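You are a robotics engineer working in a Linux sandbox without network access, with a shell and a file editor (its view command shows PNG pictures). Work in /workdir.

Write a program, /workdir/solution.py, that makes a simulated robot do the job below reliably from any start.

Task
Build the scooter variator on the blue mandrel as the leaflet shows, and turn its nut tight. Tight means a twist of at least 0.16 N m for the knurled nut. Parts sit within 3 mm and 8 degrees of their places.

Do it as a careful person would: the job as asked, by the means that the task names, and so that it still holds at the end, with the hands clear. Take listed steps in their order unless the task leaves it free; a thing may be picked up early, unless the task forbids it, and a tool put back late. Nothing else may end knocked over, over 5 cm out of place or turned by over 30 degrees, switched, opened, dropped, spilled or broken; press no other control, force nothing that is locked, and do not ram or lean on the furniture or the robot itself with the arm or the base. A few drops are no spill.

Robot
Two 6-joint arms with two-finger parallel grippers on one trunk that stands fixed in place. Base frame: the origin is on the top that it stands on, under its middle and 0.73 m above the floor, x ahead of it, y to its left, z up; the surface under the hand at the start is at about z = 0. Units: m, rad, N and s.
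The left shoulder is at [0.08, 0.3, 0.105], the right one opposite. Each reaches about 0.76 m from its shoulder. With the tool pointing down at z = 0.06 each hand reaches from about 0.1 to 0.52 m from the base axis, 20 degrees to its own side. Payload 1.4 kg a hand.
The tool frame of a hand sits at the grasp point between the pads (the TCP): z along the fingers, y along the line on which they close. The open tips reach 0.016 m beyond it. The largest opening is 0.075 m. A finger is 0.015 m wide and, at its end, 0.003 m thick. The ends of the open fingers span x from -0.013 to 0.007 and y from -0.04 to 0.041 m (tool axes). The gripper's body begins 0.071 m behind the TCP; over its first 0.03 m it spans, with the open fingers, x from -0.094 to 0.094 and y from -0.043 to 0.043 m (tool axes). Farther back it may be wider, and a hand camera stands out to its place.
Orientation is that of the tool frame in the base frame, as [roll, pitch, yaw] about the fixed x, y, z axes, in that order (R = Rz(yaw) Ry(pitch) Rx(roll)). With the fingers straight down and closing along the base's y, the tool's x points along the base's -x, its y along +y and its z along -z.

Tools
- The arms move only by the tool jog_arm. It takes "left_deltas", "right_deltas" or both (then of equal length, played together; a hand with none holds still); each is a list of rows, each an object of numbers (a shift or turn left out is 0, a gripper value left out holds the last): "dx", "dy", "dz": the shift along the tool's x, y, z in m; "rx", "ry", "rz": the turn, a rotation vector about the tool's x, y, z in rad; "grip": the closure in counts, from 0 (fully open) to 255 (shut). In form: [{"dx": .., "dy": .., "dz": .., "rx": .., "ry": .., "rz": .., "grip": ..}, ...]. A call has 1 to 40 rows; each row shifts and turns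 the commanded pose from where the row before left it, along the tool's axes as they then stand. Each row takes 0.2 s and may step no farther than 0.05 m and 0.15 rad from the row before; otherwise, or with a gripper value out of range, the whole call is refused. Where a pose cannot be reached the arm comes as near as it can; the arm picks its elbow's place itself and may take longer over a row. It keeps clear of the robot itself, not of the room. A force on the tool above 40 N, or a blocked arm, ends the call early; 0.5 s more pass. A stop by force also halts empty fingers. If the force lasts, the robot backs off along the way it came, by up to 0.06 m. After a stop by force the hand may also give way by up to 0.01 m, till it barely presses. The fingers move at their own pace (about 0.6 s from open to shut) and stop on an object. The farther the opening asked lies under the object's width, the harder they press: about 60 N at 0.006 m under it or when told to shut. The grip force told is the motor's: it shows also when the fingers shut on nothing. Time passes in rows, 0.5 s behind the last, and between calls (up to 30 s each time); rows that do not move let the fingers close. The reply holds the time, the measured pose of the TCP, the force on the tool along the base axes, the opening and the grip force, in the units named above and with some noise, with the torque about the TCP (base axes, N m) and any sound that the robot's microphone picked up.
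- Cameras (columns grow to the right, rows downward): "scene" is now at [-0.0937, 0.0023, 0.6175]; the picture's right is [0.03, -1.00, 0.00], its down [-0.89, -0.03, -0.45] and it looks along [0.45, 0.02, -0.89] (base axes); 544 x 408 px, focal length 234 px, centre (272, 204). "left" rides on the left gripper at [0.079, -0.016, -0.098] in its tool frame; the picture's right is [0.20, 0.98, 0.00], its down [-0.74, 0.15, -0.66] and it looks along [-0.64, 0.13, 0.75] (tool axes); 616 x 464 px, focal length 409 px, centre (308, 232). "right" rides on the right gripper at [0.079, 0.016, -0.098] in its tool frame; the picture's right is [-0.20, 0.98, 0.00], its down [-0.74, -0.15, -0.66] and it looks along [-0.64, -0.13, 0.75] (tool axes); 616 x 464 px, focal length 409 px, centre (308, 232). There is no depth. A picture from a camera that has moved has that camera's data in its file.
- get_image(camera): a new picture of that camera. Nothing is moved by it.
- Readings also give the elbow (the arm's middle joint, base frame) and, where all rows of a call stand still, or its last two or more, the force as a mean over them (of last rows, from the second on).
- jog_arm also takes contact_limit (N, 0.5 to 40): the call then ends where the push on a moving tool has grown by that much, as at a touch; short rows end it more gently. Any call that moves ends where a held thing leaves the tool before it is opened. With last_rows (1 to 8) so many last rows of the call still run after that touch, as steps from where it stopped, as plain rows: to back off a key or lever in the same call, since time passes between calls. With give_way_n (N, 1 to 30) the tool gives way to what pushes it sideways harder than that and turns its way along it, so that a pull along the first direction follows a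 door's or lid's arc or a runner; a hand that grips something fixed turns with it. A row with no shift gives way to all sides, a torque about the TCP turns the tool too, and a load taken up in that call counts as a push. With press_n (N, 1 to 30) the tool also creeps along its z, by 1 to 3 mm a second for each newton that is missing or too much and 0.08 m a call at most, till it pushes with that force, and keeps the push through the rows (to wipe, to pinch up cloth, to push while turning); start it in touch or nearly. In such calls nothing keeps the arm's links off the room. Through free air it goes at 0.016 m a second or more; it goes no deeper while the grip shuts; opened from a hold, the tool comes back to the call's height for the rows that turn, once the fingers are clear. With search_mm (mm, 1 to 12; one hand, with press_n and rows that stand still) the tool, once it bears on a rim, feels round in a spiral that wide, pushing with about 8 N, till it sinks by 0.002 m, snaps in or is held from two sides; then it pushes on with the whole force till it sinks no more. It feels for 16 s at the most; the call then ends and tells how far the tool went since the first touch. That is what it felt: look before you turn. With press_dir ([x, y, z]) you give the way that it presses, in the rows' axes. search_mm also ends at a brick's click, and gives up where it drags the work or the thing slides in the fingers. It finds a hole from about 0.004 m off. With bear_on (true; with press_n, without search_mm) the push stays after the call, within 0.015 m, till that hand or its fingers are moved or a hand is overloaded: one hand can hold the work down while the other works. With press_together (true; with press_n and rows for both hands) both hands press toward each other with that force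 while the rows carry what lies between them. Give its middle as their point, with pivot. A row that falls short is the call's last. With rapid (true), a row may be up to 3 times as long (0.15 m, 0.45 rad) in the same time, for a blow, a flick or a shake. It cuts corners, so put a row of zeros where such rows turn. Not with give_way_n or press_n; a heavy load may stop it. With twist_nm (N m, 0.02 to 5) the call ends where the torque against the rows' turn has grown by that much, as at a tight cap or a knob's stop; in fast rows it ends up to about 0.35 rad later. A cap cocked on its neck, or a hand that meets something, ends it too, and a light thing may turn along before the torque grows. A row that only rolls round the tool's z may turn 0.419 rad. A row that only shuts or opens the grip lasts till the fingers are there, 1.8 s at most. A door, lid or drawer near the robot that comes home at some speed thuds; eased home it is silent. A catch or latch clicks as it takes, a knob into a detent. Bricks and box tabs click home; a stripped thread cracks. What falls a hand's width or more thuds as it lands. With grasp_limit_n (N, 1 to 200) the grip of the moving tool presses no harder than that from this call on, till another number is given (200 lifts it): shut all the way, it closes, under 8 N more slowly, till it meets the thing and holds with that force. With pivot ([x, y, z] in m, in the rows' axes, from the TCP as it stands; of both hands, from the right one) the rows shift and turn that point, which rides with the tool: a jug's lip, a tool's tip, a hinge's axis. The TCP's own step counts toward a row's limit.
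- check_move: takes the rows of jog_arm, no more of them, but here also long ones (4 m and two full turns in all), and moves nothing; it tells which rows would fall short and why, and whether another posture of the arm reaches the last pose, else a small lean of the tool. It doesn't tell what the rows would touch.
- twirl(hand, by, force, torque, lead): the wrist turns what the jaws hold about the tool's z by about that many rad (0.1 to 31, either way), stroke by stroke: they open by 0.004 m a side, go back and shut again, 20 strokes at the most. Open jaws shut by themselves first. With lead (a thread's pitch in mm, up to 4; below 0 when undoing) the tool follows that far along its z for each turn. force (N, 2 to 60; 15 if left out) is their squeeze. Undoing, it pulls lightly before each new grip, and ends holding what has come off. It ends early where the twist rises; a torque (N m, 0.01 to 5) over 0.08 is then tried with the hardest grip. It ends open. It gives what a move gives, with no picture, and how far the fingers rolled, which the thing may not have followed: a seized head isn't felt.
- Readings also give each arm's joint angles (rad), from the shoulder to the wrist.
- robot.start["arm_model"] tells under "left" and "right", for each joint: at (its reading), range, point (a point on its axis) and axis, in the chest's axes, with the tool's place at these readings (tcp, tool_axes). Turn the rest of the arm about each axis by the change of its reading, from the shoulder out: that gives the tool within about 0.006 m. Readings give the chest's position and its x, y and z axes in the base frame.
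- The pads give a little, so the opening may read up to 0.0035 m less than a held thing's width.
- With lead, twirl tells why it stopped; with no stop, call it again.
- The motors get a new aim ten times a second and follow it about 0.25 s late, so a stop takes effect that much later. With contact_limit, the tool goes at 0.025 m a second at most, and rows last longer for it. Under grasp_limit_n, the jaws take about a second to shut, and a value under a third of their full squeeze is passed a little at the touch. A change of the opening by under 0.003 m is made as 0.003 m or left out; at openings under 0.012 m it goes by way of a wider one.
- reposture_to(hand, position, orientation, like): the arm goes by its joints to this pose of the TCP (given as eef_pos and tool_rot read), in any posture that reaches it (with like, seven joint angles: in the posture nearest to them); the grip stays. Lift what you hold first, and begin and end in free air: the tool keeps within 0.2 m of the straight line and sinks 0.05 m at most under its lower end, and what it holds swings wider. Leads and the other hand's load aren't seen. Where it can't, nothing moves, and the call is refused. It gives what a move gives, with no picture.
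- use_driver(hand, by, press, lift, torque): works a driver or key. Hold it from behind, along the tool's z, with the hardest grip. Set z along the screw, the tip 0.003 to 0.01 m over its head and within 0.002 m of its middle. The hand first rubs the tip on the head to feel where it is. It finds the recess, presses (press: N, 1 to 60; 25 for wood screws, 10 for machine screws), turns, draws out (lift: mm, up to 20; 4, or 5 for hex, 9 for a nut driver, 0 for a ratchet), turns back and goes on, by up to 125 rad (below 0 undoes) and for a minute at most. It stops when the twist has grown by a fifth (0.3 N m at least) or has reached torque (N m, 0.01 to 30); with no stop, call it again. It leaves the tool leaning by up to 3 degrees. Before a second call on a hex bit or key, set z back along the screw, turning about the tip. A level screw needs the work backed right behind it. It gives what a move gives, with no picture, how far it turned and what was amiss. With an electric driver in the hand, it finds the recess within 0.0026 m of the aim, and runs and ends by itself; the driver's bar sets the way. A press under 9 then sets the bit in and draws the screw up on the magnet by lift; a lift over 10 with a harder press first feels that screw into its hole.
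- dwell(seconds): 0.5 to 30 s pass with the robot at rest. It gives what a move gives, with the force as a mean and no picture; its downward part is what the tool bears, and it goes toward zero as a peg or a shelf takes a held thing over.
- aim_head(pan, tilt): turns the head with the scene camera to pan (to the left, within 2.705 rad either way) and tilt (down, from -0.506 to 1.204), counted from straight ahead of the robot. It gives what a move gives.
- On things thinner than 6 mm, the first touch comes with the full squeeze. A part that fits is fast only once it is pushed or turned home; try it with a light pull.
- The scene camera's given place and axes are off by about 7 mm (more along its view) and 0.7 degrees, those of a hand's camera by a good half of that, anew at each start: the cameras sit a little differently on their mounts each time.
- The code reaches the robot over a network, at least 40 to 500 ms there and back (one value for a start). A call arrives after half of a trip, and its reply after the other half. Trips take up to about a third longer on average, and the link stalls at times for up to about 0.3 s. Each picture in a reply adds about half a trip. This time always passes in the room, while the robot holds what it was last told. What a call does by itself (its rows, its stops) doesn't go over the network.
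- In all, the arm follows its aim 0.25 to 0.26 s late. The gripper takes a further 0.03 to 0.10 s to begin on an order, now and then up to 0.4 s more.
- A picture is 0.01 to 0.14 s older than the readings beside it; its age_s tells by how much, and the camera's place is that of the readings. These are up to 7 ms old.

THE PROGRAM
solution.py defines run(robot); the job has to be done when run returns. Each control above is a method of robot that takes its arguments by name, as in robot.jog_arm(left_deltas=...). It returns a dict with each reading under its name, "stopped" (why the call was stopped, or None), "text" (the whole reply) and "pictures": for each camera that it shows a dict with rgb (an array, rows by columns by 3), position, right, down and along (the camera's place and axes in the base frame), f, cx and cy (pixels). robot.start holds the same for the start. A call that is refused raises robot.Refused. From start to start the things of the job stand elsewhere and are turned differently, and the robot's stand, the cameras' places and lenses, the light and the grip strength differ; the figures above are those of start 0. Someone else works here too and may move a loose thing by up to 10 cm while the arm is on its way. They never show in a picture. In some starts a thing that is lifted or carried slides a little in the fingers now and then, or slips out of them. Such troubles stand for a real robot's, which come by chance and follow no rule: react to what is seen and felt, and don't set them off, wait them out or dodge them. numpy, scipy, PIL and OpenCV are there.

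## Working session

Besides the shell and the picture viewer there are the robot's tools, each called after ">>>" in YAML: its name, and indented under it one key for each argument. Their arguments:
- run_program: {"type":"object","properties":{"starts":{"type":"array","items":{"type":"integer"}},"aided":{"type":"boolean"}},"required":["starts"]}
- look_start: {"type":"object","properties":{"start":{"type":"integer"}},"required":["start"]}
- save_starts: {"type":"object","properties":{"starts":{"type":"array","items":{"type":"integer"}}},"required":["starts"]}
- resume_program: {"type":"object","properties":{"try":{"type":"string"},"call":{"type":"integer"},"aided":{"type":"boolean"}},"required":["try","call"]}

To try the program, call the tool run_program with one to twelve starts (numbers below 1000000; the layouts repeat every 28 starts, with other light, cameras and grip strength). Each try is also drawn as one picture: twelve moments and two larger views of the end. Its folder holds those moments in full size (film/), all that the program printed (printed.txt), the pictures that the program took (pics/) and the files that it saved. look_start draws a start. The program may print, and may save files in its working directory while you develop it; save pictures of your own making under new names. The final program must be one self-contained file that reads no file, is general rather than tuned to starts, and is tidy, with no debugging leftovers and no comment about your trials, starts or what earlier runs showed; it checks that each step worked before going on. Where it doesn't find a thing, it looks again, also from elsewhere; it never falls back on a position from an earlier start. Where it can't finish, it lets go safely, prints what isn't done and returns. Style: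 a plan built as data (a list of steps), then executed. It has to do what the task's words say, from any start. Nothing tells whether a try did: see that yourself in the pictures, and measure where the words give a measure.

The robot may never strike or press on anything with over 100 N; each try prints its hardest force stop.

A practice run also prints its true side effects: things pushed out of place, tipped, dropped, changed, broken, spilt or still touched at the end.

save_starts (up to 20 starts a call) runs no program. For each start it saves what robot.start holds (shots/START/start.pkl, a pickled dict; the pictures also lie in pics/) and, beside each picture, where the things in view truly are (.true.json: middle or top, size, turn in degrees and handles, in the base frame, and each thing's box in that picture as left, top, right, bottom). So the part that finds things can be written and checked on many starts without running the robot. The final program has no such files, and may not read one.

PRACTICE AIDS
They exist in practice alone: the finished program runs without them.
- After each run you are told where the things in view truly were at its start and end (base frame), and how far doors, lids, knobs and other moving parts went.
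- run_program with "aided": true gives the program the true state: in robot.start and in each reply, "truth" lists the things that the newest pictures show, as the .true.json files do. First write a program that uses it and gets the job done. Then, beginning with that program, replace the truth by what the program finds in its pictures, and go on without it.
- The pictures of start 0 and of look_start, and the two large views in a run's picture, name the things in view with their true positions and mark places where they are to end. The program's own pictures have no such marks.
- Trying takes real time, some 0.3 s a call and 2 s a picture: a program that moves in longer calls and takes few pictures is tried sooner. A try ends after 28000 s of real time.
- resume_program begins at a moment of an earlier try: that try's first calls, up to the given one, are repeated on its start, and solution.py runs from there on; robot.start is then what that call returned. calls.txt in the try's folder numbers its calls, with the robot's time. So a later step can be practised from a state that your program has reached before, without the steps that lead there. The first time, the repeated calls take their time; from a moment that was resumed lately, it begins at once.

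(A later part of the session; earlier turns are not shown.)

```bash
cd /workdir && cat src/l_handle.py src/m_build.py src/z_plan.py
```

```text
# ---------------------------------------------------------------- handling things

class Handler(Watcher):
    """Picks parts up, puts them down, and moves them about till the left arm can take them to the mandrel."""

    def travel(self, arm, tool, stay_above=False):
        arm.travel(arm.joints(tool), self.bench.obstacles(arm.held), stay_above)

    def pick(self, arm, part, plan):
        """Looks at the part from just outside its grip, takes it and lifts it."""
        kind, tool = part.kind, plan.pick.tool
        on_part, outside, arm.width = part.pose.inv() @ tool, entry(tool, kind), plan.grip.width
        arm.mishaps.append(tool)
        arm.grip(arm.width + OPENING)
        self.travel(arm, tool.shifted(outside))
        for attempt in range(4):
            arm.settle(tool.shifted(outside), side=outside, anew=attempt == 0)
            self.see_part(part, arm.look())
            tool = part.pose @ on_part
            error = tool.shifted(outside) - arm.pose()
            if norm(error[:2]) < 2.5 * MM and norm(error[3:]) < 3 * DEG:
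                break
        if norm(tool.p - plan.pick.tool.p) > 6 * MM and not is_roomy(arm, tool, arm.width, self.bench.obstacles(part)):
            raise Trouble(f'the {kind.name} has been moved')
        if kind is FIXED_PULLEY:
            tool = tool @ Pose([2 * MM, 0, 0])
        arm.way_out = [tool.shifted(outside)]
        arm.go_straight(tool, 8 * MM)
        note('at grip', (tool - arm.pose()) * 1e3)  #DEV
        arm.settle(tool, (1.5 * MM, 1.5 * MM), tries=3, side=outside, learn=0.1)
        note('at grip', (tool - arm.pose()) * 1e3)  #DEV
        if norm(tool(TIPS) - arm.pose()(TIPS)) > 4 * MM:
            raise Trouble(f'something is in the way at the {kind.name}')
        arm.grip(0)
        meant, got, middle = on_part.inv(), arm.pose().inv() @ part.pose, kind.shape.middle
        twist = np.r_[got(middle) - meant(middle), (got - meant)[3:]] * [1, 0, 1, 0, 1, 0]
        arm.held, arm.in_hand, part.score = part, nudge_about(meant, twist, meant(middle)), 0.0
        note('gap', round(arm.gap * 1e3, 1), arm.width * 1e3)  #DEV
        if not arm.is_holding():
            raise Trouble(f'the {kind.name} was missed')
        lift = max(35 * MM, SHAFT_TOP + 8 * MM - part.pose.p[2]) if part.aloft else 35 * MM
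        arm.way_out, part.aloft = [arm.pose().raised(lift)], False
        arm.go_straight(arm.way_out[0], 7 * MM, learn=0.2)
        arm.way_out, arm.mishaps = [], arm.mishaps[:-1]
        self.see_hold(arm, arm.look(), first=True)

    def place_for_held(self, arm, *goals):
        """How to put the held part down at the first of these goals that allows it."""
        grip, obstacles = Grip(arm.in_hand.inv(), arm.width, 0), self.bench.obstacles(arm.held)
        for goal in goals:
            place = plan_place(arm, grip, goal, obstacles)
            if place.tool:
                return place
        raise Trouble(f'the {arm.held.kind.name} is held askew')

    def let_go(self, arm, lift):
        """Opens the fingers and takes them away."""
        kind, tool = arm.held.kind, arm.pose()
        tool = tool.shifted(entry(tool, kind)) if kind is FIXED_PULLEY else tool
        arm.grip(arm.width + LET_GO)
        arm.held, arm.way_out = None, [tool, *arm.way_out[-1:]]
        if kind is FIXED_PULLEY:
            arm.go_straight(tool, 7 * MM)
        arm.go_straight(tool.raised(lift), 10 * MM)
        arm.way_out = []

    def put_down(self, arm, *goals):
        part, place = arm.held, self.place_for_held(arm, *goals)
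        self.travel(arm, place.tool.raised(goals[0].lift))
        arm.settle(place.tool.raised(goals[0].lift), (3 * MM, 3 * MM), tries=1)
        self.see_hold(arm, arm.look())
        place = self.place_for_held(arm, narrowed(goals[0], place.part), *goals)
        arm.go_straight(place.tool.raised(place.spare + 8 * MM), 8 * MM, learn=0.2)
        arm.go_straight(place.tool.raised(place.spare), 4 * MM)
        note('put down', (arm.pose() - place.tool) * 1e3)  #DEV
        part.pose, part.staged = part.kind.settled(arm.pose() @ arm.in_hand), True
        self.let_go(arm, goals[0].lift)
        self.see_part(part, arm.look())

    def lay_aside(self, arm):
        """Puts the held part down on a free place, in the best attitude that its hold allows."""
        goals = [list(self.staging_goals(arm.held.kind, spot)) for spot in self.free_spots(arm.held, arm)]
        self.put_down(arm, *itertools.chain(*zip(*goals)))

    # ------------------------------------------------ moving parts to better places

    def free_spots(self, part, arm):
        """Roomy places on the bench that this arm and the left one reach well."""
        ground = self.bench.ground
        room = cKDTree(self.bench.obstacles(part)[:, :2]).query(ground)[0] - part.kind.shape.radius
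        far = np.array([norm(ground - one.base[:2]) for one in (self.left, arm)])
        cost = (1.5 * fade(room, 0.1, 0.02) + (room < 0.03) * 9 + (abs(far - 0.3) / 0.15).max(0) ** 2
                + 9 * (norm(ground - part.middle[:2]) < 0.03))
        for _ in range(5):
            spot = ground[cost.argmin()]
            cost = cost + 9 * (norm(ground - spot) < 0.05)
            yield spot

    def staging_goals(self, kind, spot, grip=None):
        """Ways to lay the part there: ready for this grip, as it is fitted, so that it tips so, or any way that is left."""
        outward = bearing(spot - self.left.base[:2])
        yaws = [rot_z(outward + (turn + half) * DEG) for turn in (0, -20, 20, -40, 40) for half in (0, 180)]
        tilts = [exp([*axis, 0]) for axis in ring(14 * DEG, 4)]
        upright = [yaw @ kind.usual[0] for yaw in yaws]
        ready = [R for R in upright if grip and picks(self.left, kind, kind.resting(R, spot), grip)[0].min() < 0.4]
        for attitudes in (ready or upright, upright, [yaw @ tilt @ kind.usual[0] for yaw in yaws for tilt in tilts],
                          [yaw @ R for yaw in yaws for R in kind.usual[1:] + kind.rare if R is not OVERTURNED]):
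            if attitudes:
                yield Goal(alike(kind, [kind.resting(R, spot) for R in attitudes]), 36 * MM)

    def staging_plan(self, part, grip):
        obstacles = self.bench.obstacles(part)
        arms = [arm for arm in self.arms if arm.bench_tint is not None and can_pick(arm, part.kind, part.pose, obstacles)]
        for level in range(4):
            options = []
            for arm in arms:
                for spot in self.free_spots(part, arm):
                    goal = next(itertools.islice(self.staging_goals(part.kind, spot, grip), level, None), None)
                    plan = goal and plan_move(arm, part.kind, part.pose, goal, obstacles, 2.5)
                    if plan:
                        options.append((plan.cost + 0.3 * (arm is self.right), arm, plan, goal))
                        break
            if options:
                return min(options, key=lambda option: option[0])[1:]
        return None

    def stage(self, part, grip=None):
        """Moves a part to where the left arm can take it well, with this grip; tells whether there was a way to."""
        found = part.kind is not FIXED_PULLEY and self.staging_plan(part, grip)
        if not found:
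            return False
        arm, plan, goal = found
        note('stage', part.kind.name, arm.name, part.kind.grips.index(plan.grip), round(plan.cost, 2), plan.place.spare, part.pose.p * 1e3, plan.place.tool.p * 1e3)  #DEV
        if arm is self.right:
            self.left.park(self.bench.obstacles())
        self.pick(arm, part, plan)
        self.put_down(arm, narrowed(goal, plan.place.part), goal)
        if arm is self.right:
            arm.park(self.bench.obstacles())
        return True

    def make_room(self):
        """Moves away, while the stack is still low, the small parts that it would shut in later."""
        loose = [part for part in self.bench.parts if part.kind in KIT and not part.fitted]
        foot = self.surveyed.p
        later = np.r_[self.bench.obstacles(*loose), column(foot, foot + 0.07 * UP, 0.055), column(foot, foot + 0.105 * UP, 0.046)]
        for part in loose:
            if part.kind in (ROLLER, RAMP_PLATE, SLIDE, SPACER, NUT) and not part.staged and norm(part.middle - foot) < 0.22:
                if not any(can_pick(arm, part.kind, part.pose, later, 1.2) for arm in self.arms):
                    self.stage(part)

    def hindrance(self, part, goal):
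        """The loose part that is most in the way of taking this one to its goal."""
        loose = [other for other in self.bench.parts if other.kind in KIT and not other.fitted and other is not part]
        plan = plan_move(self.left, part.kind, part.pose, goal, self.bench.obstacles(part, *loose))
        if not plan or not loose:
            return None
        q = self.left.joints(plan.pick.tool.shifted(entry(plan.pick.tool, part.kind) / 2))
        return min(loose, key=lambda other: self.left.clearance(q, plan.grip.width + OPENING, other.pose(other.kind.shape.skin)))

    def prepare(self, kind, goal):
        """A loose part of this kind and the plan that takes it to the goal; parts are moved about till there is one."""
        for attempt in range(5):
            parts = sorted(self.bench.all(kind, False), key=lambda part: (not part.staged, norm(part.middle - self.left.base)))
            best = plainest_place(self.left, kind, goal, nearby(self.bench.obstacles(*parts), goal.poses.p[0]))
            for part in parts:
                patient = attempt < 2 and part.is_usual() and (not part.staged or kind is SLIDE)
                limit = max(1.35, best.cost + 0.45) if patient else 3.0
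                plan = plan_move(self.left, kind, part.pose, goal, self.bench.obstacles(part), limit)
                if plan:
                    return part, plan
            if not any(self.stage(part, best.grip) for part in parts):
                for part in parts:
                    part.staged = True
                    if not plan_move(self.left, kind, part.pose, goal, self.bench.obstacles(part)):
                        other = self.hindrance(part, goal)
                        if other and self.stage(other):
                            break
        raise Trouble(f'there is no way to take the {kind.name} to its place')

    # ------------------------------------------------ after a trouble

    def withdraw(self, arm):
        """Takes the hand out of whatever it is in, and finds out whether it still holds its part."""
        arm.read(self.robot.dwell(seconds=1))
        if arm.held and not arm.is_holding():
            arm.held.pose, arm.held.lost = arm.pose() @ arm.in_hand, True
            arm.held = None
        if arm.way_out and not arm.held:
            arm.grip(min(arm.gap, arm.width) + LET_GO)
        while arm.way_out:
            arm.go_straight(arm.way_out.pop(0), 8 * MM)

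    def recover(self):
        """Frees the hands and looks again at the place of the trouble, till all parts are known once more."""
        places = [arm.pose().p for arm in self.arms if arm.pose().p[2] < 0.2]
        for arm in self.arms:
            self.withdraw(arm)
            if arm.held and arm.held.kind is not FIXED_PULLEY:
                self.lay_aside(arm)
        if not self.mandrel or self.left.held:
            return
        self.right.park(self.bench.obstacles())
        self.left.grip(0)
        gone = [part for part in self.bench.parts if part.lost]
        places = [part.middle for part in gone] or places
        if any(norm((place - self.surveyed.p)[:2]) < 0.08 for place in places):
            views = self.stack_views()
            places = [part.middle for part in gone if not (views and self.find_on_stack(part, views))]
        self.bench.parts = [part for part in self.bench.parts if not part.lost]
        for place in places:
            self.look_round(place)
        self.look_for_missing()

    def clear_hands(self):
        """Puts down whatever is held and takes the hands away."""
        for arm in self.arms:
            for action in (self.withdraw, lambda one: one.held and self.lay_aside(one),
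                           lambda one: one.park(self.bench.obstacles(one.held))):
                try:
                    action(arm)
                except Trouble as trouble:
                    print(f'While clearing the hands: {trouble}.')
# ---------------------------------------------------------------- building

THREAD_LEAD = 1.75 * MM / (2 * np.pi)
PULLEY_HANDLES = (grips(4, (40, 0, 44), (0, 1, 0), -UP, (20, 0, 40, -20, -40), (3,))
                  + [grip for side in (1, -1) for grip in grips(4, (-44.2, 0, 28), (side, 0, 0), -UP, (20, 0, 40), (2,), 0.2)])
POST_ABOVE_SEAT = 14.5 * MM
TIGHT_TWIST = 0.25


class Builder(Handler):
    """Puts the parts on the mandrel and turns the nut."""

    def goal(self, kind):
        seats = self.seats(kind)
        if kind not in SEATS:
            return Goal(alike(kind, seats), 33 * MM, 11 * MM if kind is ROLLER else 3 * MM)
        lift = SHAFT_TOP + 8 * MM - SEATS[kind]
        if kind is NUT:
            return Goal(Pose.stack([seats[0] @ spin(bearing(seats[0].p - self.left.base) + 35 * DEG - seats[0].yaw)]), lift)
        return Goal(alike(kind, seats), lift, lift / 3)

    def fetch(self, kind):
        """Brings a part of this kind over the stack; gives the tool's pose at its seat."""
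        arm, goals = self.left, [self.goal(kind)]
        if not arm.held:
            if kind is FIXED_PULLEY:
                self.see_fins(self.bench.all(kind)[0])
            part, plan = self.prepare(kind, goals[0])
            goals.insert(0, narrowed(goals[0], plan.place.part))
            note('plan', kind.name, kind.grips.index(plan.grip), round(plan.cost, 2), plan.place.spare, arm.joints(plan.pick.tool), arm.joints(plan.place.tool))  #DEV
            if kind.large:
                arm.grip(plan.grip.width + OPENING)
                self.travel(arm, plan.place.tool.raised(goals[0].lift + 4 * MM))
                arm.settle(plan.place.tool.raised(goals[0].lift), tries=1, anew=True)
                self.see_stack(arm.look())
            self.pick(arm, part, plan)
        tool = self.place_for_held(arm, *goals).tool
        self.travel(arm, tool.raised(goals[0].lift + 4 * MM), stay_above=True)
        arm.way_out = [arm.pose()]
        return tool

    def aim(self, arm, tool, lift, within, inward=0.0):
        """Brings the held part over its seat, by pictures that show both; tells how to put it there."""
        part, kind = arm.held, arm.held.kind
        for attempt in range(7):
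            view, wanted = arm.look(), tool @ arm.in_hand
            self.see_hold(arm, view)
            if not kind.large:
                self.see_stack(view, part)
            seat = nearest_alike(kind, self.seats(kind), wanted)
            tool, over = seat @ arm.in_hand.inv(), self.above(seat.shifted(-inward * seat.R[:, 0]), lift)
            error = (over(kind.shape.middle) - part.middle) @ rot_z(-arm.side * arm.q[0])
            askew = norm((seat - part.pose)[3:])
            note('aim', error * 1e3, round(askew / DEG, 1))  #DEV
            if attempt and (abs(error) < (*within, 2.5 * MM)).all() and askew < 2 * DEG:
                break
            if attempt == 0:
                arm.go_straight((over @ arm.in_hand.inv()).raised(5 * MM))
            arm.settle(over @ arm.in_hand.inv(), within, arm.in_hand(kind.shape.middle), anew=attempt == 0)
        return self.place_for_held(arm, narrowed(self.goal(kind), seat))

    def sink(self, arm, tool, height):
        """Lowers the tool to a height over this pose; tells by how much it is held up."""
        arm.go_straight(self.above(tool, height), 4 * MM)
        note('sink', round(height * 1e3), (arm.pose() - self.above(tool, height)) * 1e3, _R.last['left_contact_force'])  #DEV
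        return (arm.pose().p - self.above(tool, height).p)[2]

    def lower(self, arm, tool, heights):
        """Lowers the held ring down the shaft through these heights, feeling round wherever it is held up."""
        for height in heights:
            radii = [4 * MM, 3 * MM, 2 * MM, 1 * MM]
            while (short := self.sink(arm, tool, height)) > 3.3 * MM:
                if not radii:
                    raise Trouble(f'the {arm.held.kind.name} does not go down the shaft')
                press = self.above(tool, max(height - 2 * MM, height + short - 7 * MM))
                arm.follow([arm.joints(press.shifted([*xy, 0])) for xy in [*ring(radii.pop(), 10), (0, 0)]])
            tool = tool.shifted((arm.pose().p - self.above(tool, height).p) * [0.5, 0.5, 0])

    def thread(self, arm, tool):
        """Takes the held ring down the shaft to its seat."""
        kind = arm.held.kind
        top = SHAFT_TOP - SEATS[kind] - (9 * MM if kind is FIXED_PULLEY else 0)
        place = self.aim(arm, tool, top + 5 * MM, (0.9 * MM, 0.8 * MM))
        self.lower(arm, place.tool, [*np.arange(top - 7 * MM, place.spare + 3 * MM, -10 * MM), place.spare])
        return place

    def nest(self, arm, tool):
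        """Lowers the held roller into its pocket."""
        for _ in range(5):
            place = self.aim(arm, tool, 18 * MM, (0.8 * MM, 0.6 * MM))
            if self.sink(arm, place.tool, place.spare) < 3 * MM:
                return place
            tool = place.tool
            arm.go_straight(self.above(tool, 22 * MM), 6 * MM)
        raise Trouble('the roller does not go into its pocket')

    def straddle(self, arm, tool):
        """Lowers the held slide over its post, leans it on the post and lets it down into the notch."""
        for _ in range(4):
            place = self.aim(arm, tool, POST_ABOVE_SEAT + 3 * MM, (0.8 * MM, 0.7 * MM), 2 * MM)
            tool, level = place.tool, place.part.R[:, :2] * MM
            if self.sink(arm, tool.shifted(level @ (-2, 0)), POST_ABOVE_SEAT - 5 * MM) < 2.5 * MM:
                for lean in ((2.5, 0), (4, 1.5), (4, -1.5), (1, 0)):
                    arm.go_straight(self.above(tool.shifted(level @ lean), POST_ABOVE_SEAT - 4 * MM), 2 * MM)
                    if self.sink(arm, tool.shifted(level @ lean), place.spare) + place.spare < 5.5 * MM:
                        return place
            if CFG.get('peek'): self.see_hold(arm, arm.look())  #DEV
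            arm.go_straight(arm.pose().raised(12 * MM), 6 * MM)
        raise Trouble('the slide does not go onto its post')

    def put_on(self, kind, count=1):
        """Takes parts of this kind to their seats till so many are on the stack."""
        arm = self.left
        while len(self.bench.all(kind, True)) < count:
            if kind not in SEATS:
                self.bring_seat_in_reach(kind)
            tool = self.fetch(kind)
            part, place = arm.held, {ROLLER: self.nest, SLIDE: self.straddle}.get(kind, self.thread)(arm, tool)
            part.pose, way_out = place.part, arm.way_out
            self.let_go(arm, 20 * MM)
            if kind is not FIXED_PULLEY:
                arm.way_out = way_out
            self.see_seated(part, arm.look())
            arm.go_straight(arm.pose().raised(max(self.goal(kind).lift - 20 * MM if kind in SEATS else 0, 15 * MM)), 14 * MM)
            arm.way_out = []

    # ------------------------------------------------ turning things on the shaft

    def turned(self, pose, turn, lead=0.0):
        """The pose, taken round the shaft (clockwise from above if turn > 0) and down the thread."""
        base = self.mandrel.pose
        return base @ Pose(-turn * lead * UP, rot_z(-turn)) @ base.inv() @ pose

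    def stroke(self, tool, turn, lead=0.0, step=0.1):
        """The joint readings, as far as the arm has them, that take the tool round the shaft."""
        angles = np.linspace(0, turn, int(abs(turn) / step) + 2)[1:]
        path = self.left.joints(Pose.stack([self.turned(tool, angle, lead) for angle in angles]))
        return list(path[:np.argmax(np.r_[self.left.leeway(path), -1] < 0.02)])

    def turning_hold(self, part, choices, turn):
        """The best hold on a part of the stack from which the hand can turn it so far; its tool is None if there is none."""
        def judge(tool):
            return crowding(min(self.left.clearance(self.left.joints(self.turned(tool, share * turn).raised(lift)),
                                                    choices[0].width + OPENING, obstacles if share == 0 else others)
                                for share in (0, 0.5, 1) for lift in (0, 20 * MM))), 0.0

        obstacles, others = self.bench.obstacles(), self.bench.obstacles(*self.turning_parts())
        poses = alike(part.kind, [part.pose])
        tools = Pose.stack([poses[k] @ grip.tool for grip in choices for k in range(len(poses.p))])
        costs = np.max([strain(self.left, self.turned(tools, share * turn), (0, 25 * MM * UP))
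                        for share in np.linspace(0, 1, 5)], 0)
        return best_hold(costs + np.repeat([grip.cost for grip in choices], len(poses.p)), tools, judge, 3.0)

    def turning_parts(self):
        return [part for part in self.stack() if part.kind in (SLIDING_PULLEY, ROLLER, RAMP_PLATE, SLIDE)]

    def turn(self, part, choices, turn, along):
        """Turns a part of the stack, and some others along with it; tells whether the arm has a way to."""
        arm, hold = self.left, self.turning_hold(part, choices, turn)
        if not hold.tool:
            return False
        on_part, arm.width = part.pose.inv() @ hold.tool, choices[0].width
        arm.grip(arm.width + OPENING)
        self.travel(arm, self.above(hold.tool, 25 * MM))
        arm.settle(self.above(hold.tool, 20 * MM), anew=True)
        self.see_stack(arm.look())
        tool = part.pose @ on_part
        arm.way_out = [self.above(tool, 25 * MM)]
        arm.go_straight(tool, 6 * MM)
        arm.settle(tool, tries=2, learn=0.1)
        arm.grip(0, grasp_limit_n=15)
        arm.way_out = [self.above(self.turned(tool, turn), 25 * MM)]
        arm.follow(self.stroke(arm.pose(), turn))
        arm.grip(arm.width + LET_GO, grasp_limit_n=200)
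        for other in along:
            other.pose = self.turned(other.pose, turn)
        arm.go_straight(arm.way_out.pop())
        self.see_stack(arm.look())
        return True

    def bring_seat_in_reach(self, kind):
        """Turns the sliding pulley, by a post, its wall or the ramp plate, till the arm reaches a free seat well."""
        def awkwardness(turn):
            goal = self.goal(kind)
            around = np.concatenate([others] + [self.turned(part.pose, turn)(part.kind.shape.skin) for part in along])
            return plainest_place(self.left, kind, goal._replace(poses=self.turned(goal.poses, turn)), around).cost

        along = self.turning_parts()
        others = nearby(self.bench.obstacles(*along), self.surveyed.p)
        handle, = self.bench.all(RAMP_PLATE, True) or self.bench.all(SLIDING_PULLEY)
        if kind is SLIDE and not self.bench.all(SLIDE, True) or (now := awkwardness(0)) < (1.2 if kind is ROLLER else 0.9):
            return
        cost, rest = min((awkwardness(turn * DEG) + abs(turn) / 600, turn) for turn in range(-150, 181, 30))
        note('turn', rest, now, cost)  #DEV
        for stroke in (90, 90, 60, 60, 60, 30, 30, 30) if cost < now - 0.1 else ():
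            turn = np.clip(rest, -stroke, stroke)
            if turn and self.turn(handle, PULLEY_HANDLES if kind is ROLLER else RAMP_PLATE.grips, turn * DEG, along):
                rest -= turn

    def true_up_ramp(self):
        """Turns the ramp plate till the posts stand in the middle of its notches."""
        (ramp,), (pulley,) = self.bench.all(RAMP_PLATE), self.bench.all(SLIDING_PULLEY)
        for _ in range(4):
            askew = wrap(ramp.pose.yaw - pulley.pose.yaw, RAMP_PLATE.period)
            note('ramp askew', askew / DEG)  #DEV
            if abs(askew) < 1.3 * DEG or not self.turn(ramp, RAMP_PLATE.grips, askew, [ramp]):
                break

    def start_nut(self):
        """Sets the nut on the thread and turns it in by a stroke."""
        arm = self.left
        if self.bench.all(NUT, True):
            return
        place = self.aim(arm, self.fetch(NUT), SHAFT_TOP + 5 * MM - SEATS[NUT], (0.8 * MM, 0.7 * MM))
        self.lower(arm, place.tool, [10 * MM])
        arm.follow(self.stroke(self.above(place.tool, 6 * MM), 100 * DEG, THREAD_LEAD))
        arm.go_straight(arm.pose().raised(0.5 * MM))
        arm.held.pose = arm.pose() @ arm.in_hand
        self.let_go(arm, 20 * MM)
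        self.see_nut(arm.look())

    def turn_nut(self, tool, turn, squeeze):
        """One stroke on the nut, and the way back; tells by how much the twist grew, and whether that stopped it."""
        arm, path = self.left, self.stroke(tool, turn, THREAD_LEAD, 0.08)
        arm.way_out = [self.above(tool, 25 * MM)]
        arm.settle(tool, (1.5 * MM, 1.5 * MM), tries=2, learn=0.1)
        arm.grip(0, grasp_limit_n=squeeze)
        if not arm.is_holding():
            raise Trouble('the nut was missed')
        reply = arm.follow(path, twist_nm=TIGHT_TWIST)
        done = int(np.argmin([abs(q - arm.q).max() for q in path]))
        note('stroke', done, len(path), round(arm.gap * 1e3, 1), (arm.pose() - arm.pose(path[done])) * 1e3, reply['left_ft_torque'], reply['left_grasp_force'], reply['stopped'])  #DEV
        arm.grip(arm.width + 16 * MM, grasp_limit_n=200)
        arm.follow(path[:done:2][::-1] + [arm.joints(tool)])
        return bool(reply['stopped'])

    def tighten(self):
        """Turns the nut down, stroke by stroke, till it is in its seat and has twice stopped the hand by its twist."""
        self.start_nut()
        arm, (nut,) = self.left, self.bench.all(NUT)
        for turn in np.array([140, 110, 80, 50]) * DEG:
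            hold = self.turning_hold(nut, NUT.grips, turn)
            if hold.tool:
                break
        else:
            raise Trouble('the nut is out of reach')
        on_axis, arm.width, stops = Pose(nut.pose.p).inv() @ hold.tool, NUT.grips[0].width, 0
        arm.grip(arm.width + 16 * MM)
        self.travel(arm, self.above(hold.tool, 20 * MM))
        arm.go_straight(self.above(hold.tool, 3 * MM))
        for _ in range(int(60 / turn)):
            height = self.see_nut(arm.look())
            stopped = self.turn_nut(Pose(nut.pose.p) @ on_axis, turn, CFG.get('squeeze', 30))
            stops = stops + 1 if stopped and height < 1.2 * MM else 0
            if stops == 2:
                return
        raise Trouble('the nut does not get tight')
# ---------------------------------------------------------------- the plan

Step = namedtuple('Step', 'name action arguments')
ATTEMPTS = 6

PLAN = [
    Step('find the parts', Builder.survey, ()),
    Step('make room round the mandrel', Builder.make_room, ()),
    Step('put on the fixed pulley', Builder.put_on, (FIXED_PULLEY,)),
    Step('put on the shim', Builder.put_on, (SHIM,)),
    Step('put on the boss', Builder.put_on, (BOSS,)),
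    Step('make room round the stack', Builder.make_room, ()),
    Step('put on the sliding pulley', Builder.put_on, (SLIDING_PULLEY,)),
    *(Step(f'put in roller {number} of 6', Builder.put_on, (ROLLER, number)) for number in range(1, 7)),
    Step('put on the ramp plate', Builder.put_on, (RAMP_PLATE,)),
    Step('true up the ramp plate', Builder.true_up_ramp, ()),
    *(Step(f'put on slide {number} of 3', Builder.put_on, (SLIDE, number)) for number in range(1, 4)),
    Step('put on the spacer', Builder.put_on, (SPACER,)),
    Step('start the nut', Builder.start_nut, ()),
    Step('turn the nut tight', Builder.tighten, ()),
]


def carry_out(builder, step):
    """Tries a step, and again after each trouble; tells whether it got done."""
    for attempt in range(ATTEMPTS):
        try:
            if attempt:
                builder.recover()
            step.action(builder, *step.arguments)
            return True
        except (Trouble, builder.robot.Refused) as trouble:
            print(f'{step.name}: {trouble}.')
            note('TROUBLE', trouble)  #DEV
    return False


def run(robot):
    builder, undone = Builder(robot), []
    for number, step in enumerate(PLAN):
        builder = checkpoint(builder, number)  #DEV
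        if builder is None: return  #DEV
        if number < builder.first: continue  #DEV
        if not carry_out(builder, step):
            undone = PLAN[number:]
            break
    builder.clear_hands()
    print('Not done: ' + '; '.join(step.name for step in undone) if undone else 'The variator is built and its nut is tight.')
```

```bash
cd /workdir && cat src/c_kinds.py src/h_bench.py src/i_survey.py
```

```text
# ---------------------------------------------------------------- the parts

SHAFT_TOP = 0.13
SIDEWAYS, OVERTURNED = rot_x(90 * DEG), rot_x(180 * DEG)
Grip = namedtuple('Grip', 'tool width cost')


def grips(width, centre, closing, approach, pitches, depths, cost=0.0):
    """Grips across a width (mm) at a centre. They pitch about the closing line; the tips reach a depth past the centre."""
    axes = np.c_[np.cross(closing, approach), closing, approach]
    return [Grip(Pose(np.multiply(centre, MM), axes @ rot_y(-pitch * DEG)) @ Pose([0, 0, (depth - 15.5) * MM]),
                 width * MM, cost + 0.004 * abs(pitch - pitches[0]) + 0.06 * abs(depth - depths[0]))
            for pitch in pitches for depth in depths]


def from_above(width, height, depths, closing=(0, 1, 0), cost=0.0):
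    return grips(width, (0, 0, height), closing, -UP, (20, 10, 0, 30, 40, 50, -10, -20, -30, -40), depths, cost)


def when_lying(width, height):
    """Slanted grips by which a ring that lies on its side can be set upright."""
    return [grip for side in (1, -1)
            for grip in grips(width, (0, 0, height), (0, 1, 0), -UP, side * np.array([55, 65, 75]), (3,), 0.5)]


def all_round(width, centre, closing, depths, cost):
    """Grips from every side that is square to the closing line."""
    return [grip for pitch in range(0, 360, 15)
            for grip in grips(width, centre, closing, np.roll(closing, 1), (pitch,), depths, cost)]


def fin_grip(pitch):
    """A grip across three fins of the fixed pulley; the fingers' straight edges slant in under its rim."""
    axes = rot_y(-(90 + pitch) * DEG)
    return Grip(Pose([0.0492, 0, 0.009], axes) @ Pose([-0.008, 0, -0.0045]), 0.0445, 0.04 * abs(pitch - 47))


class Kind:
    """A sort of part.

    It looks the same when it is turned by its period about z, and also overturned if it is reversible.
    It is mostly found in one of its usual attitudes, but may fall into a rare one.
    It lies at one of its heights (mm), and weighs about so many newtons.
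    """

    def __init__(self, name, shape, colour, grips=(), period=0, reversible=False, usual=(np.eye(3),), rare=(),
                 heights=(0,), weight=0.2):
        self.name, self.shape, self.colour, self.grips, self.period = name, shape.done(), colour, grips, period * DEG
        self.usual, self.rare, self.heights, self.weight = usual, rare, np.multiply(heights, MM), weight
        self.large = shape.radius > 30 * MM
        self.likenesses = Pose.stack([self.centred(rot_z(angle * DEG) @ flip).shifted(shape.middle)
                                      for angle in np.arange(0, 360, period or 10)
                                      for flip in (np.eye(3), OVERTURNED)[:1 + reversible]])

    def centred(self, R):
        return Pose(-R @ self.shape.middle, R)

    def resting(self, R, xy=(0, 0), height=0.0):
        """The pose in which it lies with these axes on a level support."""
        pose = self.centred(R)
        return pose.shifted([*xy, height - pose(self.shape.points)[:, 2].min()])

    def settled(self, pose):
        """The pose into which it tips on the bench when it is let go."""
        ups = [R[2] @ like for R in self.usual + self.rare for like in self.likenesses.R]
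        up = pose.R @ max(ups, key=lambda up: pose.R[2] @ up)
        return self.resting(exp(unit(np.cross(up, UP)) * angle_between(up, UP)) @ pose.R, pose(self.shape.middle)[:2])

    def stances(self, attitudes, xy, heights):
        step = min(15 * DEG, 3 * MM / self.shape.radius)
        return [self.resting(rot_z(yaw) @ R, xy, height) for R in attitudes for height in heights for yaw in
                np.arange(0, self.period + 1e-6 if abs(R[2, 2]) > 0.5 else 2 * np.pi if self.period else np.pi, step)]


def tube(bore, radius, height, chamfer, sort=Shape):
    return sort(int(radius) + 2).turned((bore, 0, height), (radius - chamfer, 0, height),
                                        (radius, chamfer, height - chamfer))


MANDREL = Kind('mandrel', Shape(57).turned(
    (0, 0, 130), (5.05, 0, 130), (5.05, 0, 127.2), (5.9, 0, 127.2), (5.9, 0, 110), (6.95, 0, 108.3), (6.95, 0, 42.4),
    (15, 0, 42.4), (15, 0, 25), (53, 0, 25), (55, 0, 23)), 'blue')
FIXED_PULLEY = Kind(
    'fixed pulley', Shape(56).turned((7.15, 9, 21), (12, 9, 21), (54, 9, 11.5)).prism(box(26, 52, 1.2), 0, 9, 15), 'grey',
    [fin_grip(pitch) for pitch in (47, 43, 51, 55, 59)], period=24, heights=(25, 0), weight=2.9)
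SHIM = Kind('shim', tube(7.4, 12, 4, 0.1), 'gold', from_above(24, 2, (4, 2.5, 1)), reversible=True, heights=(15, 0))
BOSS = Kind('boss', tube(7.2, 12, 34, 0.8), 'grey', from_above(24, 23, (8,)) + when_lying(24, 21), reversible=True,
            rare=(SIDEWAYS,), weight=0.7)
SLIDING_PULLEY = Kind(
    'sliding pulley', Shape(56).turned((12.2, 0, 32), (16, 0.8, 32), (17, 1, 31), (17, 1, 12.5), (43, 6.6, 12.5),
                                       (43, 6.6, 30.7), (45.5, 7.2, 30.7), (45.5, 7.2, 12.3), (54, 9, 12.3))
    .prism([(16.2, 0), (40.6, -14.1), (43, 0), (40.6, 14.1)], 12.5, 22, 6)
    .prism(box(32, 42.5, 8.1), 12.5, np.array([12.6, 24, 24, 12.6]), 6, 30 * DEG)
    .prism(box(36, 44, 1.9), 12.5, 46.5, 3), 'grey',
    [grip for angle in range(0, 120, 10) for grip in from_above(34, 28, (3,), rot_z(angle * DEG)[:, 1])], period=120,
    weight=2.8)
ROLLER = Kind(
    'roller', tube(2.3, 10, 15, 0.8, Barrel).circle(7, 0).circle(7, 15), 'orange',
    grips(15, (0, 0, 7.5), UP, (1, 0, 0), (0,), (1.5, 0))
    + [grip for pitch in range(0, 180, 10) for grip in grips(20, (0, 0, 7.5), (0, 1, 0), -UP, (pitch,), (4, 2), 0.6)],
    reversible=True, usual=(SIDEWAYS, np.eye(3)), heights=(0, 7))
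RAMP_PLATE = Kind(
    'ramp plate', Shape(43).turned((7.1, 0, 18), (13, 0, 18)).prism(notched_disc(41.6, 29.6, 7.05), 5, 7.5).circle(13, 7.5),
    'gold', [grip for angle in range(0, 120, 10) for grip in from_above(26, 14, (4, 2), rot_z(angle * DEG)[:, 1])], period=120,
    weight=1.0)
SLIDE_FACE = [(9.5, 17), (9.5, 8), (6.5, 8), (6.5, 1.2), (5.3, 0), (3.55, 0), (2.35, 1.2)]
SLIDE = Kind(
    'slide', Shape(13).prism(slotted(-6, 5.8, 9.5, -0.5, 2.35), 8, 17, edges=False)
    .prism(slotted(-6, 5.8, 6.5, -0.5, 2.35), 1.2, 8, edges=False)
    .traced([(-6, 0, 17), (-6, 9.5, 17), (5.8, 9.5, 17), (5.8, 2.35, 17), (-0.5, 2.35, 17), (-0.5, 0, 17)],
            [(5.8, y, z) for y, z in SLIDE_FACE + [(2.35, 17)]], [(-6, y, z) for y, z in SLIDE_FACE + [(0, 1.4)]],
            [(-6, 9.5, 8), (5.8, 9.5, 8)], [(-6, 6.5, 1.2), (5.8, 6.5, 1.2)],
            [(-0.5, 2.35, 17), (-0.5, 2.35, 1.4), (-0.5, 0, 1.4)]), 'white',
    [grip for side in (1, -1) for grip in from_above(19, 12.5, (2.5, 1), (0, side, 0))
     + all_round(19, (0, 0, 12), (0, side, 0), (0,), 0.5) + all_round(12, (0, 0, 10), (side, 0, 0), (2, 0), 1.0)],
    period=360, rare=(OVERTURNED, rot_y(90 * DEG), rot_y(-90 * DEG), SIDEWAYS, SIDEWAYS.T))
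SPACER = Kind('spacer', tube(7.5, 13, 10, 0.3), 'grey', from_above(26, 5.5, (4, 2)) + when_lying(26, 7), reversible=True,
              rare=(SIDEWAYS,))
NUT = Kind('nut', tube(6, 16, 14, 0.8), 'grey', from_above(32, 8, (5, 3)) + when_lying(32, 9), reversible=True,
           rare=(SIDEWAYS,), weight=0.6)

PULLEY_REST = Kind('pulley rest', Shape(33).turned((0, 0, 44), (7, 0, 44), (7, 0, 25), (19, 0, 25), (19, 0, 8), (32, 0, 8)),
                   'wood')
SHIM_REST = Kind('shim rest', Shape(30).prism(box(-22, 22, 18), 0, 3).prism(box(-4.5, 4.5, 18), 3, 15), 'wood', period=180)
RACK = Kind('rack', Shape(82).prism(box(-72, 72, 36), 0, 8).prism(np.add(box(-72, 72, 2), (0, 10)), 8, 10, 2)
            .prism(np.add(box(-72, 72, 2), (0, 30)), 8, 10, 2), 'wood', period=180)

KIT = {MANDREL: 1, SLIDING_PULLEY: 1, FIXED_PULLEY: 1, RAMP_PLATE: 1, ROLLER: 6, SHIM: 1, NUT: 1, SPACER: 1, BOSS: 1,
       SLIDE: 3}


class Part:
    """A thing on the bench. It may be fitted to the stack, staged for the left arm, caught aloft on the stack, or lost."""

    def __init__(self, kind, pose):
        self.kind, self.pose, self.score = kind, pose, 0.0
        self.fitted = self.staged = self.aloft = self.lost = False

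    @property
    def middle(self):
        return self.pose(self.kind.shape.middle)

    def support(self):
        """The height of the usual support that it lies on."""
        lowest = self.pose(self.kind.shape.points)[:, 2].min()
        return self.kind.heights[abs(self.kind.heights - lowest).argmin()]

    def is_usual(self):
        return any(self.pose.R[2] @ (R[2] @ like) > 0.9 for R in self.kind.usual for like in self.kind.likenesses.R)
# ---------------------------------------------------------------- the bench

def column(foot, top, radius):
    return np.array([[x + centre[0], y + centre[1], centre[2]]
                     for centre in np.linspace(foot, top, int(norm(np.subtract(top, foot)) / 0.012) + 2)
                     for x, y in ring(radius, int(radius / 0.002))])


ROBOT_BODY = np.concatenate([column((0.007, 0, 0.004), (0.007, 0, 0.012), 0.056), column((0.007, 0, 0), (-0.16, 0, 0.6), 0.032),
                   *(column((0.06, y, 0), (0.06, y, 0.14), 0.05) for y in (0.3, -0.3)),
                   *(column((0.06, y - 0.07, 0.004), (0.06, y + 0.07, 0.004), 0.04) for y in (0.3, -0.3))])
LYING = freedom((8, 8, 1), (0, 0, 15))
PLAIN = 0.38


def ring_mean(image, inner, outer):
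    distance = norm(np.dstack(np.indices((2 * int(outer) + 1,) * 2)) - int(outer))
    kernel = np.float32((distance >= inner) & (distance <= outer))
    return cv2.filter2D(image, -1, kernel / kernel.sum())


def colour_spots(kind, views, grid):
    """Places where a patch of the kind's size and colour has bare bench round it, the plainest first."""
    height = kind.heights[0] + min(0.8 * kind.shape.height, 25 * MM)
    sums = np.zeros((3, *grid.shape), np.float32)
    for view in views:
        weight = (1 + ((grid.xy - view.camera.p[:2]) ** 2).sum(-1) / (view.camera.p[2] - height) ** 2) ** -3
        clear = np.float32(view.clear_pixels())
        for total, image in zip(sums, (*view.colours(kind.colour, 'bench'), 1)):
            total += weight * view.from_above(clear * image, grid, height)
    (colour, bare), radius = sums[:2] / (sums[2] + 0.02), kind.shape.radius / grid.cell
    around = 1.2 * radius + 2, 1.2 * radius + 7
    strength = (ring_mean(colour, 0, radius) - 0.5 * ring_mean(colour, *around)) * ring_mean(bare, *around)
    peaks = (strength > 0.06) & (strength == ndimage.maximum_filter(strength, int(1.2 * radius)))
    return grid.xy[peaks][np.argsort(-strength[peaks])]


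def best_views(views, shape, pose, count):
    """The steepest and nearest of the views that show the shape."""
    worth = [view.shows(pose(shape.hull.corners)).mean() ** 2 * (view.camera.p - pose.p)[2]
             / norm(view.camera.p - pose.p) ** 2 for view in views]
    return [views[k] for k in np.argsort(worth)[::-1][:count] if worth[k] > 0.3 * max(worth)]


def colour_share(kind, pose, views):
    """How much of what is seen of the part's upper half has the kind's colour."""
    skin = kind.shape.skin[::len(kind.shape.skin) // 300 + 1]
    skin = skin[pose(skin)[:, 2] > pose.p[2] + 0.4 * min(kind.shape.height, 25 * MM) * pose.R[2, 2]]
    tints = [view.tint_at(pose(skin[~kind.shape.hides(skin, pose.inv()(view.camera.p))])) - view.bench_tint
             for view in views]
    return COLOURS[kind.colour](*np.concatenate(tints).T).sum() / (sum(map(len, tints)) + 5)


class Group:
    """Several shapes that are fitted as one."""

    def __init__(self, members):
        self.members = members
        self.hull = Hull(*(pose(shape.hull.corners) / MM for shape, pose in members))
        self.radius, self.height = norm(self.hull.corners[:, :2]).max(), self.hull.corners[:, 2].max()
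        self.middle = 0.8 * self.height * UP

    def outline(self, eye):
        edges = []
        for shape, pose in self.members:
            points, tangents = shape.outline(pose.inv()(eye))
            seen = np.ones(len(points), bool)
            for other, place in self.members:
                if place is not pose:
                    seen[seen] = ~other.hides(place.inv()(pose(points[seen])), place.inv()(eye))
            edges.append((pose(points[seen]), tangents[seen] @ pose.R.T))
        return map(np.concatenate, zip(*edges))


class Bench:
    """What is known of the bench: the parts and their rests, and points on whatever else stands there."""

    def __init__(self):
        self.parts, self.clutter, self.ground = [], ROBOT_BODY, np.zeros((0, 2))

    def all(self, kind, fitted=None):
        return [part for part in self.parts if part.kind is kind and fitted in (None, part.fitted)]

    def screens(self, *without):
        return [(part.kind.shape, part.pose) for part in self.parts if part not in without and not part.lost]

    def obstacles(self, *without):
        return np.concatenate([self.clutter] + [pose(shape.skin) for shape, pose in self.screens(*without)])

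    def examine(self, kind, xy, views, attitudes, reach, ignored=None):
        """Fits a part of this kind near the place; the score tells how well its edges and its colour agree."""
        stances = kind.stances(attitudes, xy, kind.heights)
        views, screens = best_views(views, kind.shape, stances[0], 5), self.screens(ignored)
        if not views:
            return Fit(stances[0], 0.0, 0)
        rough = search(kind.shape, stances, views[:3], reach, screens)
        fits = [fit(kind.shape, pose, views, LYING, screens) for pose in rough[:3]]
        best = max(fits, key=lambda found: found.score)
        return best._replace(score=best.score * fade(colour_share(kind, best.pose, views), -0.1, 0.35))

    def is_vacant(self, kind, pose, ignored=None):
        return all(norm((pose(kind.shape.middle) - part.middle)[:2]) > 0.7 * (kind.shape.radius + part.kind.shape.radius)
                   for part in self.parts if part is not ignored and part.kind in KIT and kind in KIT)

    def find(self, kind, views, grid, count, attitudes, ignored=None):
        """Fits of the kind on the grid, apart from the parts that are known; the search ends at so many plain ones."""
        spots = [xy for xy in colour_spots(kind, views, grid)
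                 if self.is_vacant(kind, kind.resting(attitudes[0], xy), ignored)]
        fits = []
        for xy in spots[:count + 11]:
            fits.append(self.examine(kind, xy, views, attitudes, 4 * MM + kind.shape.radius / 3.5, ignored))
            if len({tuple((found.pose.p / 0.02).round()) for found in fits if found.score > PLAIN}) >= count:
                break
        return [found for found in fits if self.is_vacant(kind, found.pose, ignored)]

    def missing(self):
        return {kind: count - len(self.all(kind)) for kind, count in KIT.items() if count > len(self.all(kind))}

    def take_stock(self, views, grid, rare=False):
        """Adds the missing parts that the views show, the large ones first."""
        for large in (True, False) if views else ():
            fits = [(found, kind) for kind, count in self.missing().items() if kind.large == large
                    for found in self.find(kind, views, grid, count, kind.usual + kind.rare * rare)]
            for found, kind in sorted(fits, key=lambda pair: -pair[0].score * (pair[0].count if large else 1) ** 0.5):
                note('stock', kind.name, found.pose.p * 1e3, round(found.score, 2), kind in self.missing() and self.is_vacant(kind, found.pose)) if found.score > .25 else 0  #DEV
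                if found.score > PLAIN and kind in self.missing() and self.is_vacant(kind, found.pose):
                    self.parts.append(Part(kind, found.pose))

    def matched_parts(self, views):
        """Matches for the calibration: the rays to the parts' middles, whose heights are known."""
        rows = []
        for part in self.parts:
            shape, screens, rays = part.kind.shape, self.screens(part), []
            pose = part.kind.resting(part.pose.R, part.middle[:2], part.support())
            for view in best_views(views, shape, pose, 9):
                found = locate(shape, [pose], [view], 8 * MM, freedom((8, 8, 0), (0, 0, 5)), screens, count=2)
                if found.score > 0.45 and view.shows(pose(shape.points)).mean() > 0.7:
                    rays.append((views.index(view), unit(view.camera.inv()(found.pose(shape.middle)))))
            rows += [[i, j, *a, *b, 3, pose(shape.middle)[2]] for (i, a), (j, b) in itertools.combinations(rays, 2)]
        return np.reshape(rows, (-1, 10))

    def review(self, views):
        """Fits anew the loose parts that the views show plainly, and strikes off those that are no longer there."""
        for part in [part for part in self.parts if part.kind in KIT and not part.fitted and not part.aloft]:
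            shape, screens = part.kind.shape, self.screens(part)
            plain = [view for view in views if norm(view.camera.p - part.middle) < 0.5 and view.shows(part.pose(shape.points)).mean() > 0.8
                     and not screens_before(shape, part.pose, view, screens)]
            if len(plain) > 1:
                attitudes = part.kind.usual + part.kind.rare * (not part.is_usual())
                found = self.examine(part.kind, part.middle[:2], views, attitudes, 5 * MM, part)
                note('review', part.kind.name, round(found.score, 2), (found.pose(shape.middle) - part.middle) * 1e3)  #DEV
                if found.score > PLAIN:
                    part.pose = found.pose
                elif found.score < 0.3:
                    self.parts.remove(part)

    def add_rests(self, views, grid):
        racks = [found for found in self.find(RACK, views, grid, 1, RACK.usual) if found.score > 0.3]
        self.parts += [Part(RACK, found.pose) for found in racks[-1:]]
        for kind, rest in ((FIXED_PULLEY, PULLEY_REST), (SHIM, SHIM_REST)):
            for part in self.all(kind):
                if part.support() > 0:
                    stances = rest.stances(rest.usual, part.middle[:2], [0])
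                    seen = best_views(views, rest.shape, stances[0], 4)
                    found = locate(rest.shape, stances, seen, 0.6 * MM, freedom((0.3, 0.3, 0), (0, 0, 8)), self.screens())
                    self.parts.append(Part(rest, found.pose))

    def map_clutter(self, views, grid):
        """Finds what else stands there: it is the space through which no view shows the bare bench or a known part."""
        levels = np.arange(5 * MM, 0.3, 7 * MM)
        free, ground = np.zeros((len(levels), *grid.shape), bool), np.zeros(grid.shape, np.uint8)
        for view in views:
            bare = np.uint8(view.colours('bench')[0] > 0.4)
            ground |= view.from_above(cv2.erode(bare, np.ones((15, 15))) * view.clear_pixels(), grid, 0.0) > 0
            for shape, pose in self.screens():
                corners = pose(shape.points + 4 * MM * unit(shape.points - shape.middle))
                if view.camera.inv()(corners)[:, 2].min() > 0.05:
                    cv2.fillConvexPoly(bare, cv2.convexHull(view.project(corners).astype(np.int32)), 1)
            bare = cv2.morphologyEx(bare, cv2.MORPH_CLOSE, np.ones((5, 5))) * view.clear_pixels()
            _, labels, sizes, _ = cv2.connectedComponentsWithStats(bare)
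            bare = bare * np.float32(sizes[labels, -1] > 6000)
            for level, height in zip(free, levels):
                level |= view.from_above(bare, grid, height) * (height < view.camera.p[2] - 0.03) > 0.9
        to_bare = ndimage.distance_transform_edt(~free[0]) * grid.cell
        self.ground = grid.xy[cv2.erode(cv2.morphologyEx(ground, cv2.MORPH_CLOSE, np.ones((9, 9))), np.ones((15, 15))) > 0]
        ground = cv2.erode(cv2.fillConvexPoly(ground, cv2.convexHull(cv2.findNonZero(ground)), 1), np.ones((7, 7)))
        solid = np.cumprod(~free, 0) & (levels[:, None, None] < 0.07 + 2.7 * to_bare)
        solid &= (ground | (grid.xy[..., 0] > 0.48)) & (grid.xy[..., 0] > 0.11)
        level, i, j = np.nonzero(solid & ~ndimage.binary_erosion(solid, border_value=1))
        self.clutter = np.r_[ROBOT_BODY, np.c_[grid.xy[i, j], levels[level] + 3 * MM]]
# ---------------------------------------------------------------- the survey

def unknown_bench(middle):
    """Obstacle points that cover whatever may stand on the bench, for moves before it has been seen."""
    x, y = np.mgrid[-0.1:0.8:0.025, -0.9:0.9:0.025].reshape(2, -1)
    return np.r_[ROBOT_BODY, np.c_[x, y, np.maximum(np.interp(x, (0.45, 0.55), (0.15, 0.3)),
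                                                    np.interp(middle - y, (0.38, 0.46), (0.15, 0.24)))]]


def bench_tint(views, middle):
    x, y = np.mgrid[0.12:0.42:0.005, -0.25:0.25:0.005].reshape(2, -1)
    return np.median(np.concatenate([view.tint_at(np.c_[x, y + middle, 0 * x]) for view in views]), 0)


def safe_view(arm, target, options, obstacles):
    """The joint readings for the first safe one of these views (distance, heading, tilt, roll) with a free sight."""
    around = obstacles[norm((obstacles - target)[:, :2]) > 60 * MM]
    for distance, *angles in options:
        q = arm.viewpoint(target, distance, *np.multiply(angles, DEG))
        if arm.leeway(q) > 0.03 and arm.clearance(q, 0.0, obstacles) > 20 * MM:
            if angles[1] < 46 or distance_to_line(around, target, arm.pose(q)(arm.mount.p)) > 20 * MM:
                return q
    return None


def steep_view(arm, target, roll, obstacles, height=0.35):
    """The steepest safe view of a place on the bench, with the camera rolled to about this side."""
    options = sorted(itertools.product((0.35, 0.42, 0.3), range(-135, 181, 45), range(0, 46, 9), range(-150, 151, 20)),
                     key=lambda option: 200 * abs(option[0] - height) + option[2] + 0.1 * abs(option[3] - roll))
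    return safe_view(arm, target, [(high / np.cos(tilt * DEG), heading, tilt, turn)
                                   for high, heading, tilt, turn in options], obstacles)


def close_view(arm, target, tilts, side, obstacles):
    """A close and safe view of a place, at one of these tilts from plumb and from about this side."""
    headings = sorted(range(-100, 101, 20), key=lambda heading: abs(heading - side))
    options = [(distance, heading, tilt, heading + roll) for some in (headings[:4], headings[4:])
               for tilt, distance, heading, roll in itertools.product(tilts, (0.2, 0.25, 0.3), some, (0, 30, -30, 60, -60))]
    return safe_view(arm, target, options, obstacles)


def bench_targets(arm, middle):
    """Places all over the arm's share of the bench."""
    targets = [np.array([x, y, 0]) for x in (0.08, 0.24, 0.39, 0.53) for y in middle + np.linspace(-0.33, 0.3, 5)]
    return [p for p in targets if 0.12 < norm(p - arm.base) < 0.6 and p[1] * arm.side > -0.16]


def bench_stops(arm, middle, obstacles, shift=(0, 0)):
    """Steep views of the arm's share of the bench; a shift also changes their rolls."""
    return [steep_view(arm, p + [*shift, 0], 100 * (-1) ** k * np.cos(bearing(np.array(shift))), obstacles)
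            for k, p in enumerate(bench_targets(arm, middle))]


def survey_stops(arm, middle, obstacles):
    """Steep views of the bench, and slanted ones that bring every joint into play."""
    stops = bench_stops(arm, middle, obstacles)
    if stops:
        heading = bearing(np.mean(bench_targets(arm, middle), 0) - arm.base)
        for radius, lean, swing, tip, roll in ((0.2, 15, 0, 0, 0), (0.3, 30, -20, -25, 10), (0.3, 30, 20, 25, -10),
                                               (0.33, 55, -15, 10, 75), (0.33, 55, 15, -10, -75), (0.2, 20, 0, 30, 50)):
            q = arm.posture(heading, radius, 0.23, lean * DEG) + np.array([swing, 0, 0, 0, tip, roll]) * DEG
            if arm.leeway(q) > 0.03 and arm.clearance(q, 0.0, obstacles) > 20 * MM:
                stops.append(q)
    return stops


def mandrel_side(pictures):
    """The y of the bluest round patch that the head's pictures show on the bench; None if there is none."""
    views = [View(picture) for picture in pictures]
    for view in views:
        view.bench_tint = bench_tint(views, 0.05)
    spots = colour_spots(MANDREL, views, Grid((0.12, -0.5), (0.4, 1.15), 4 * MM))
    return spots[0][1] if len(spots) else None
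```

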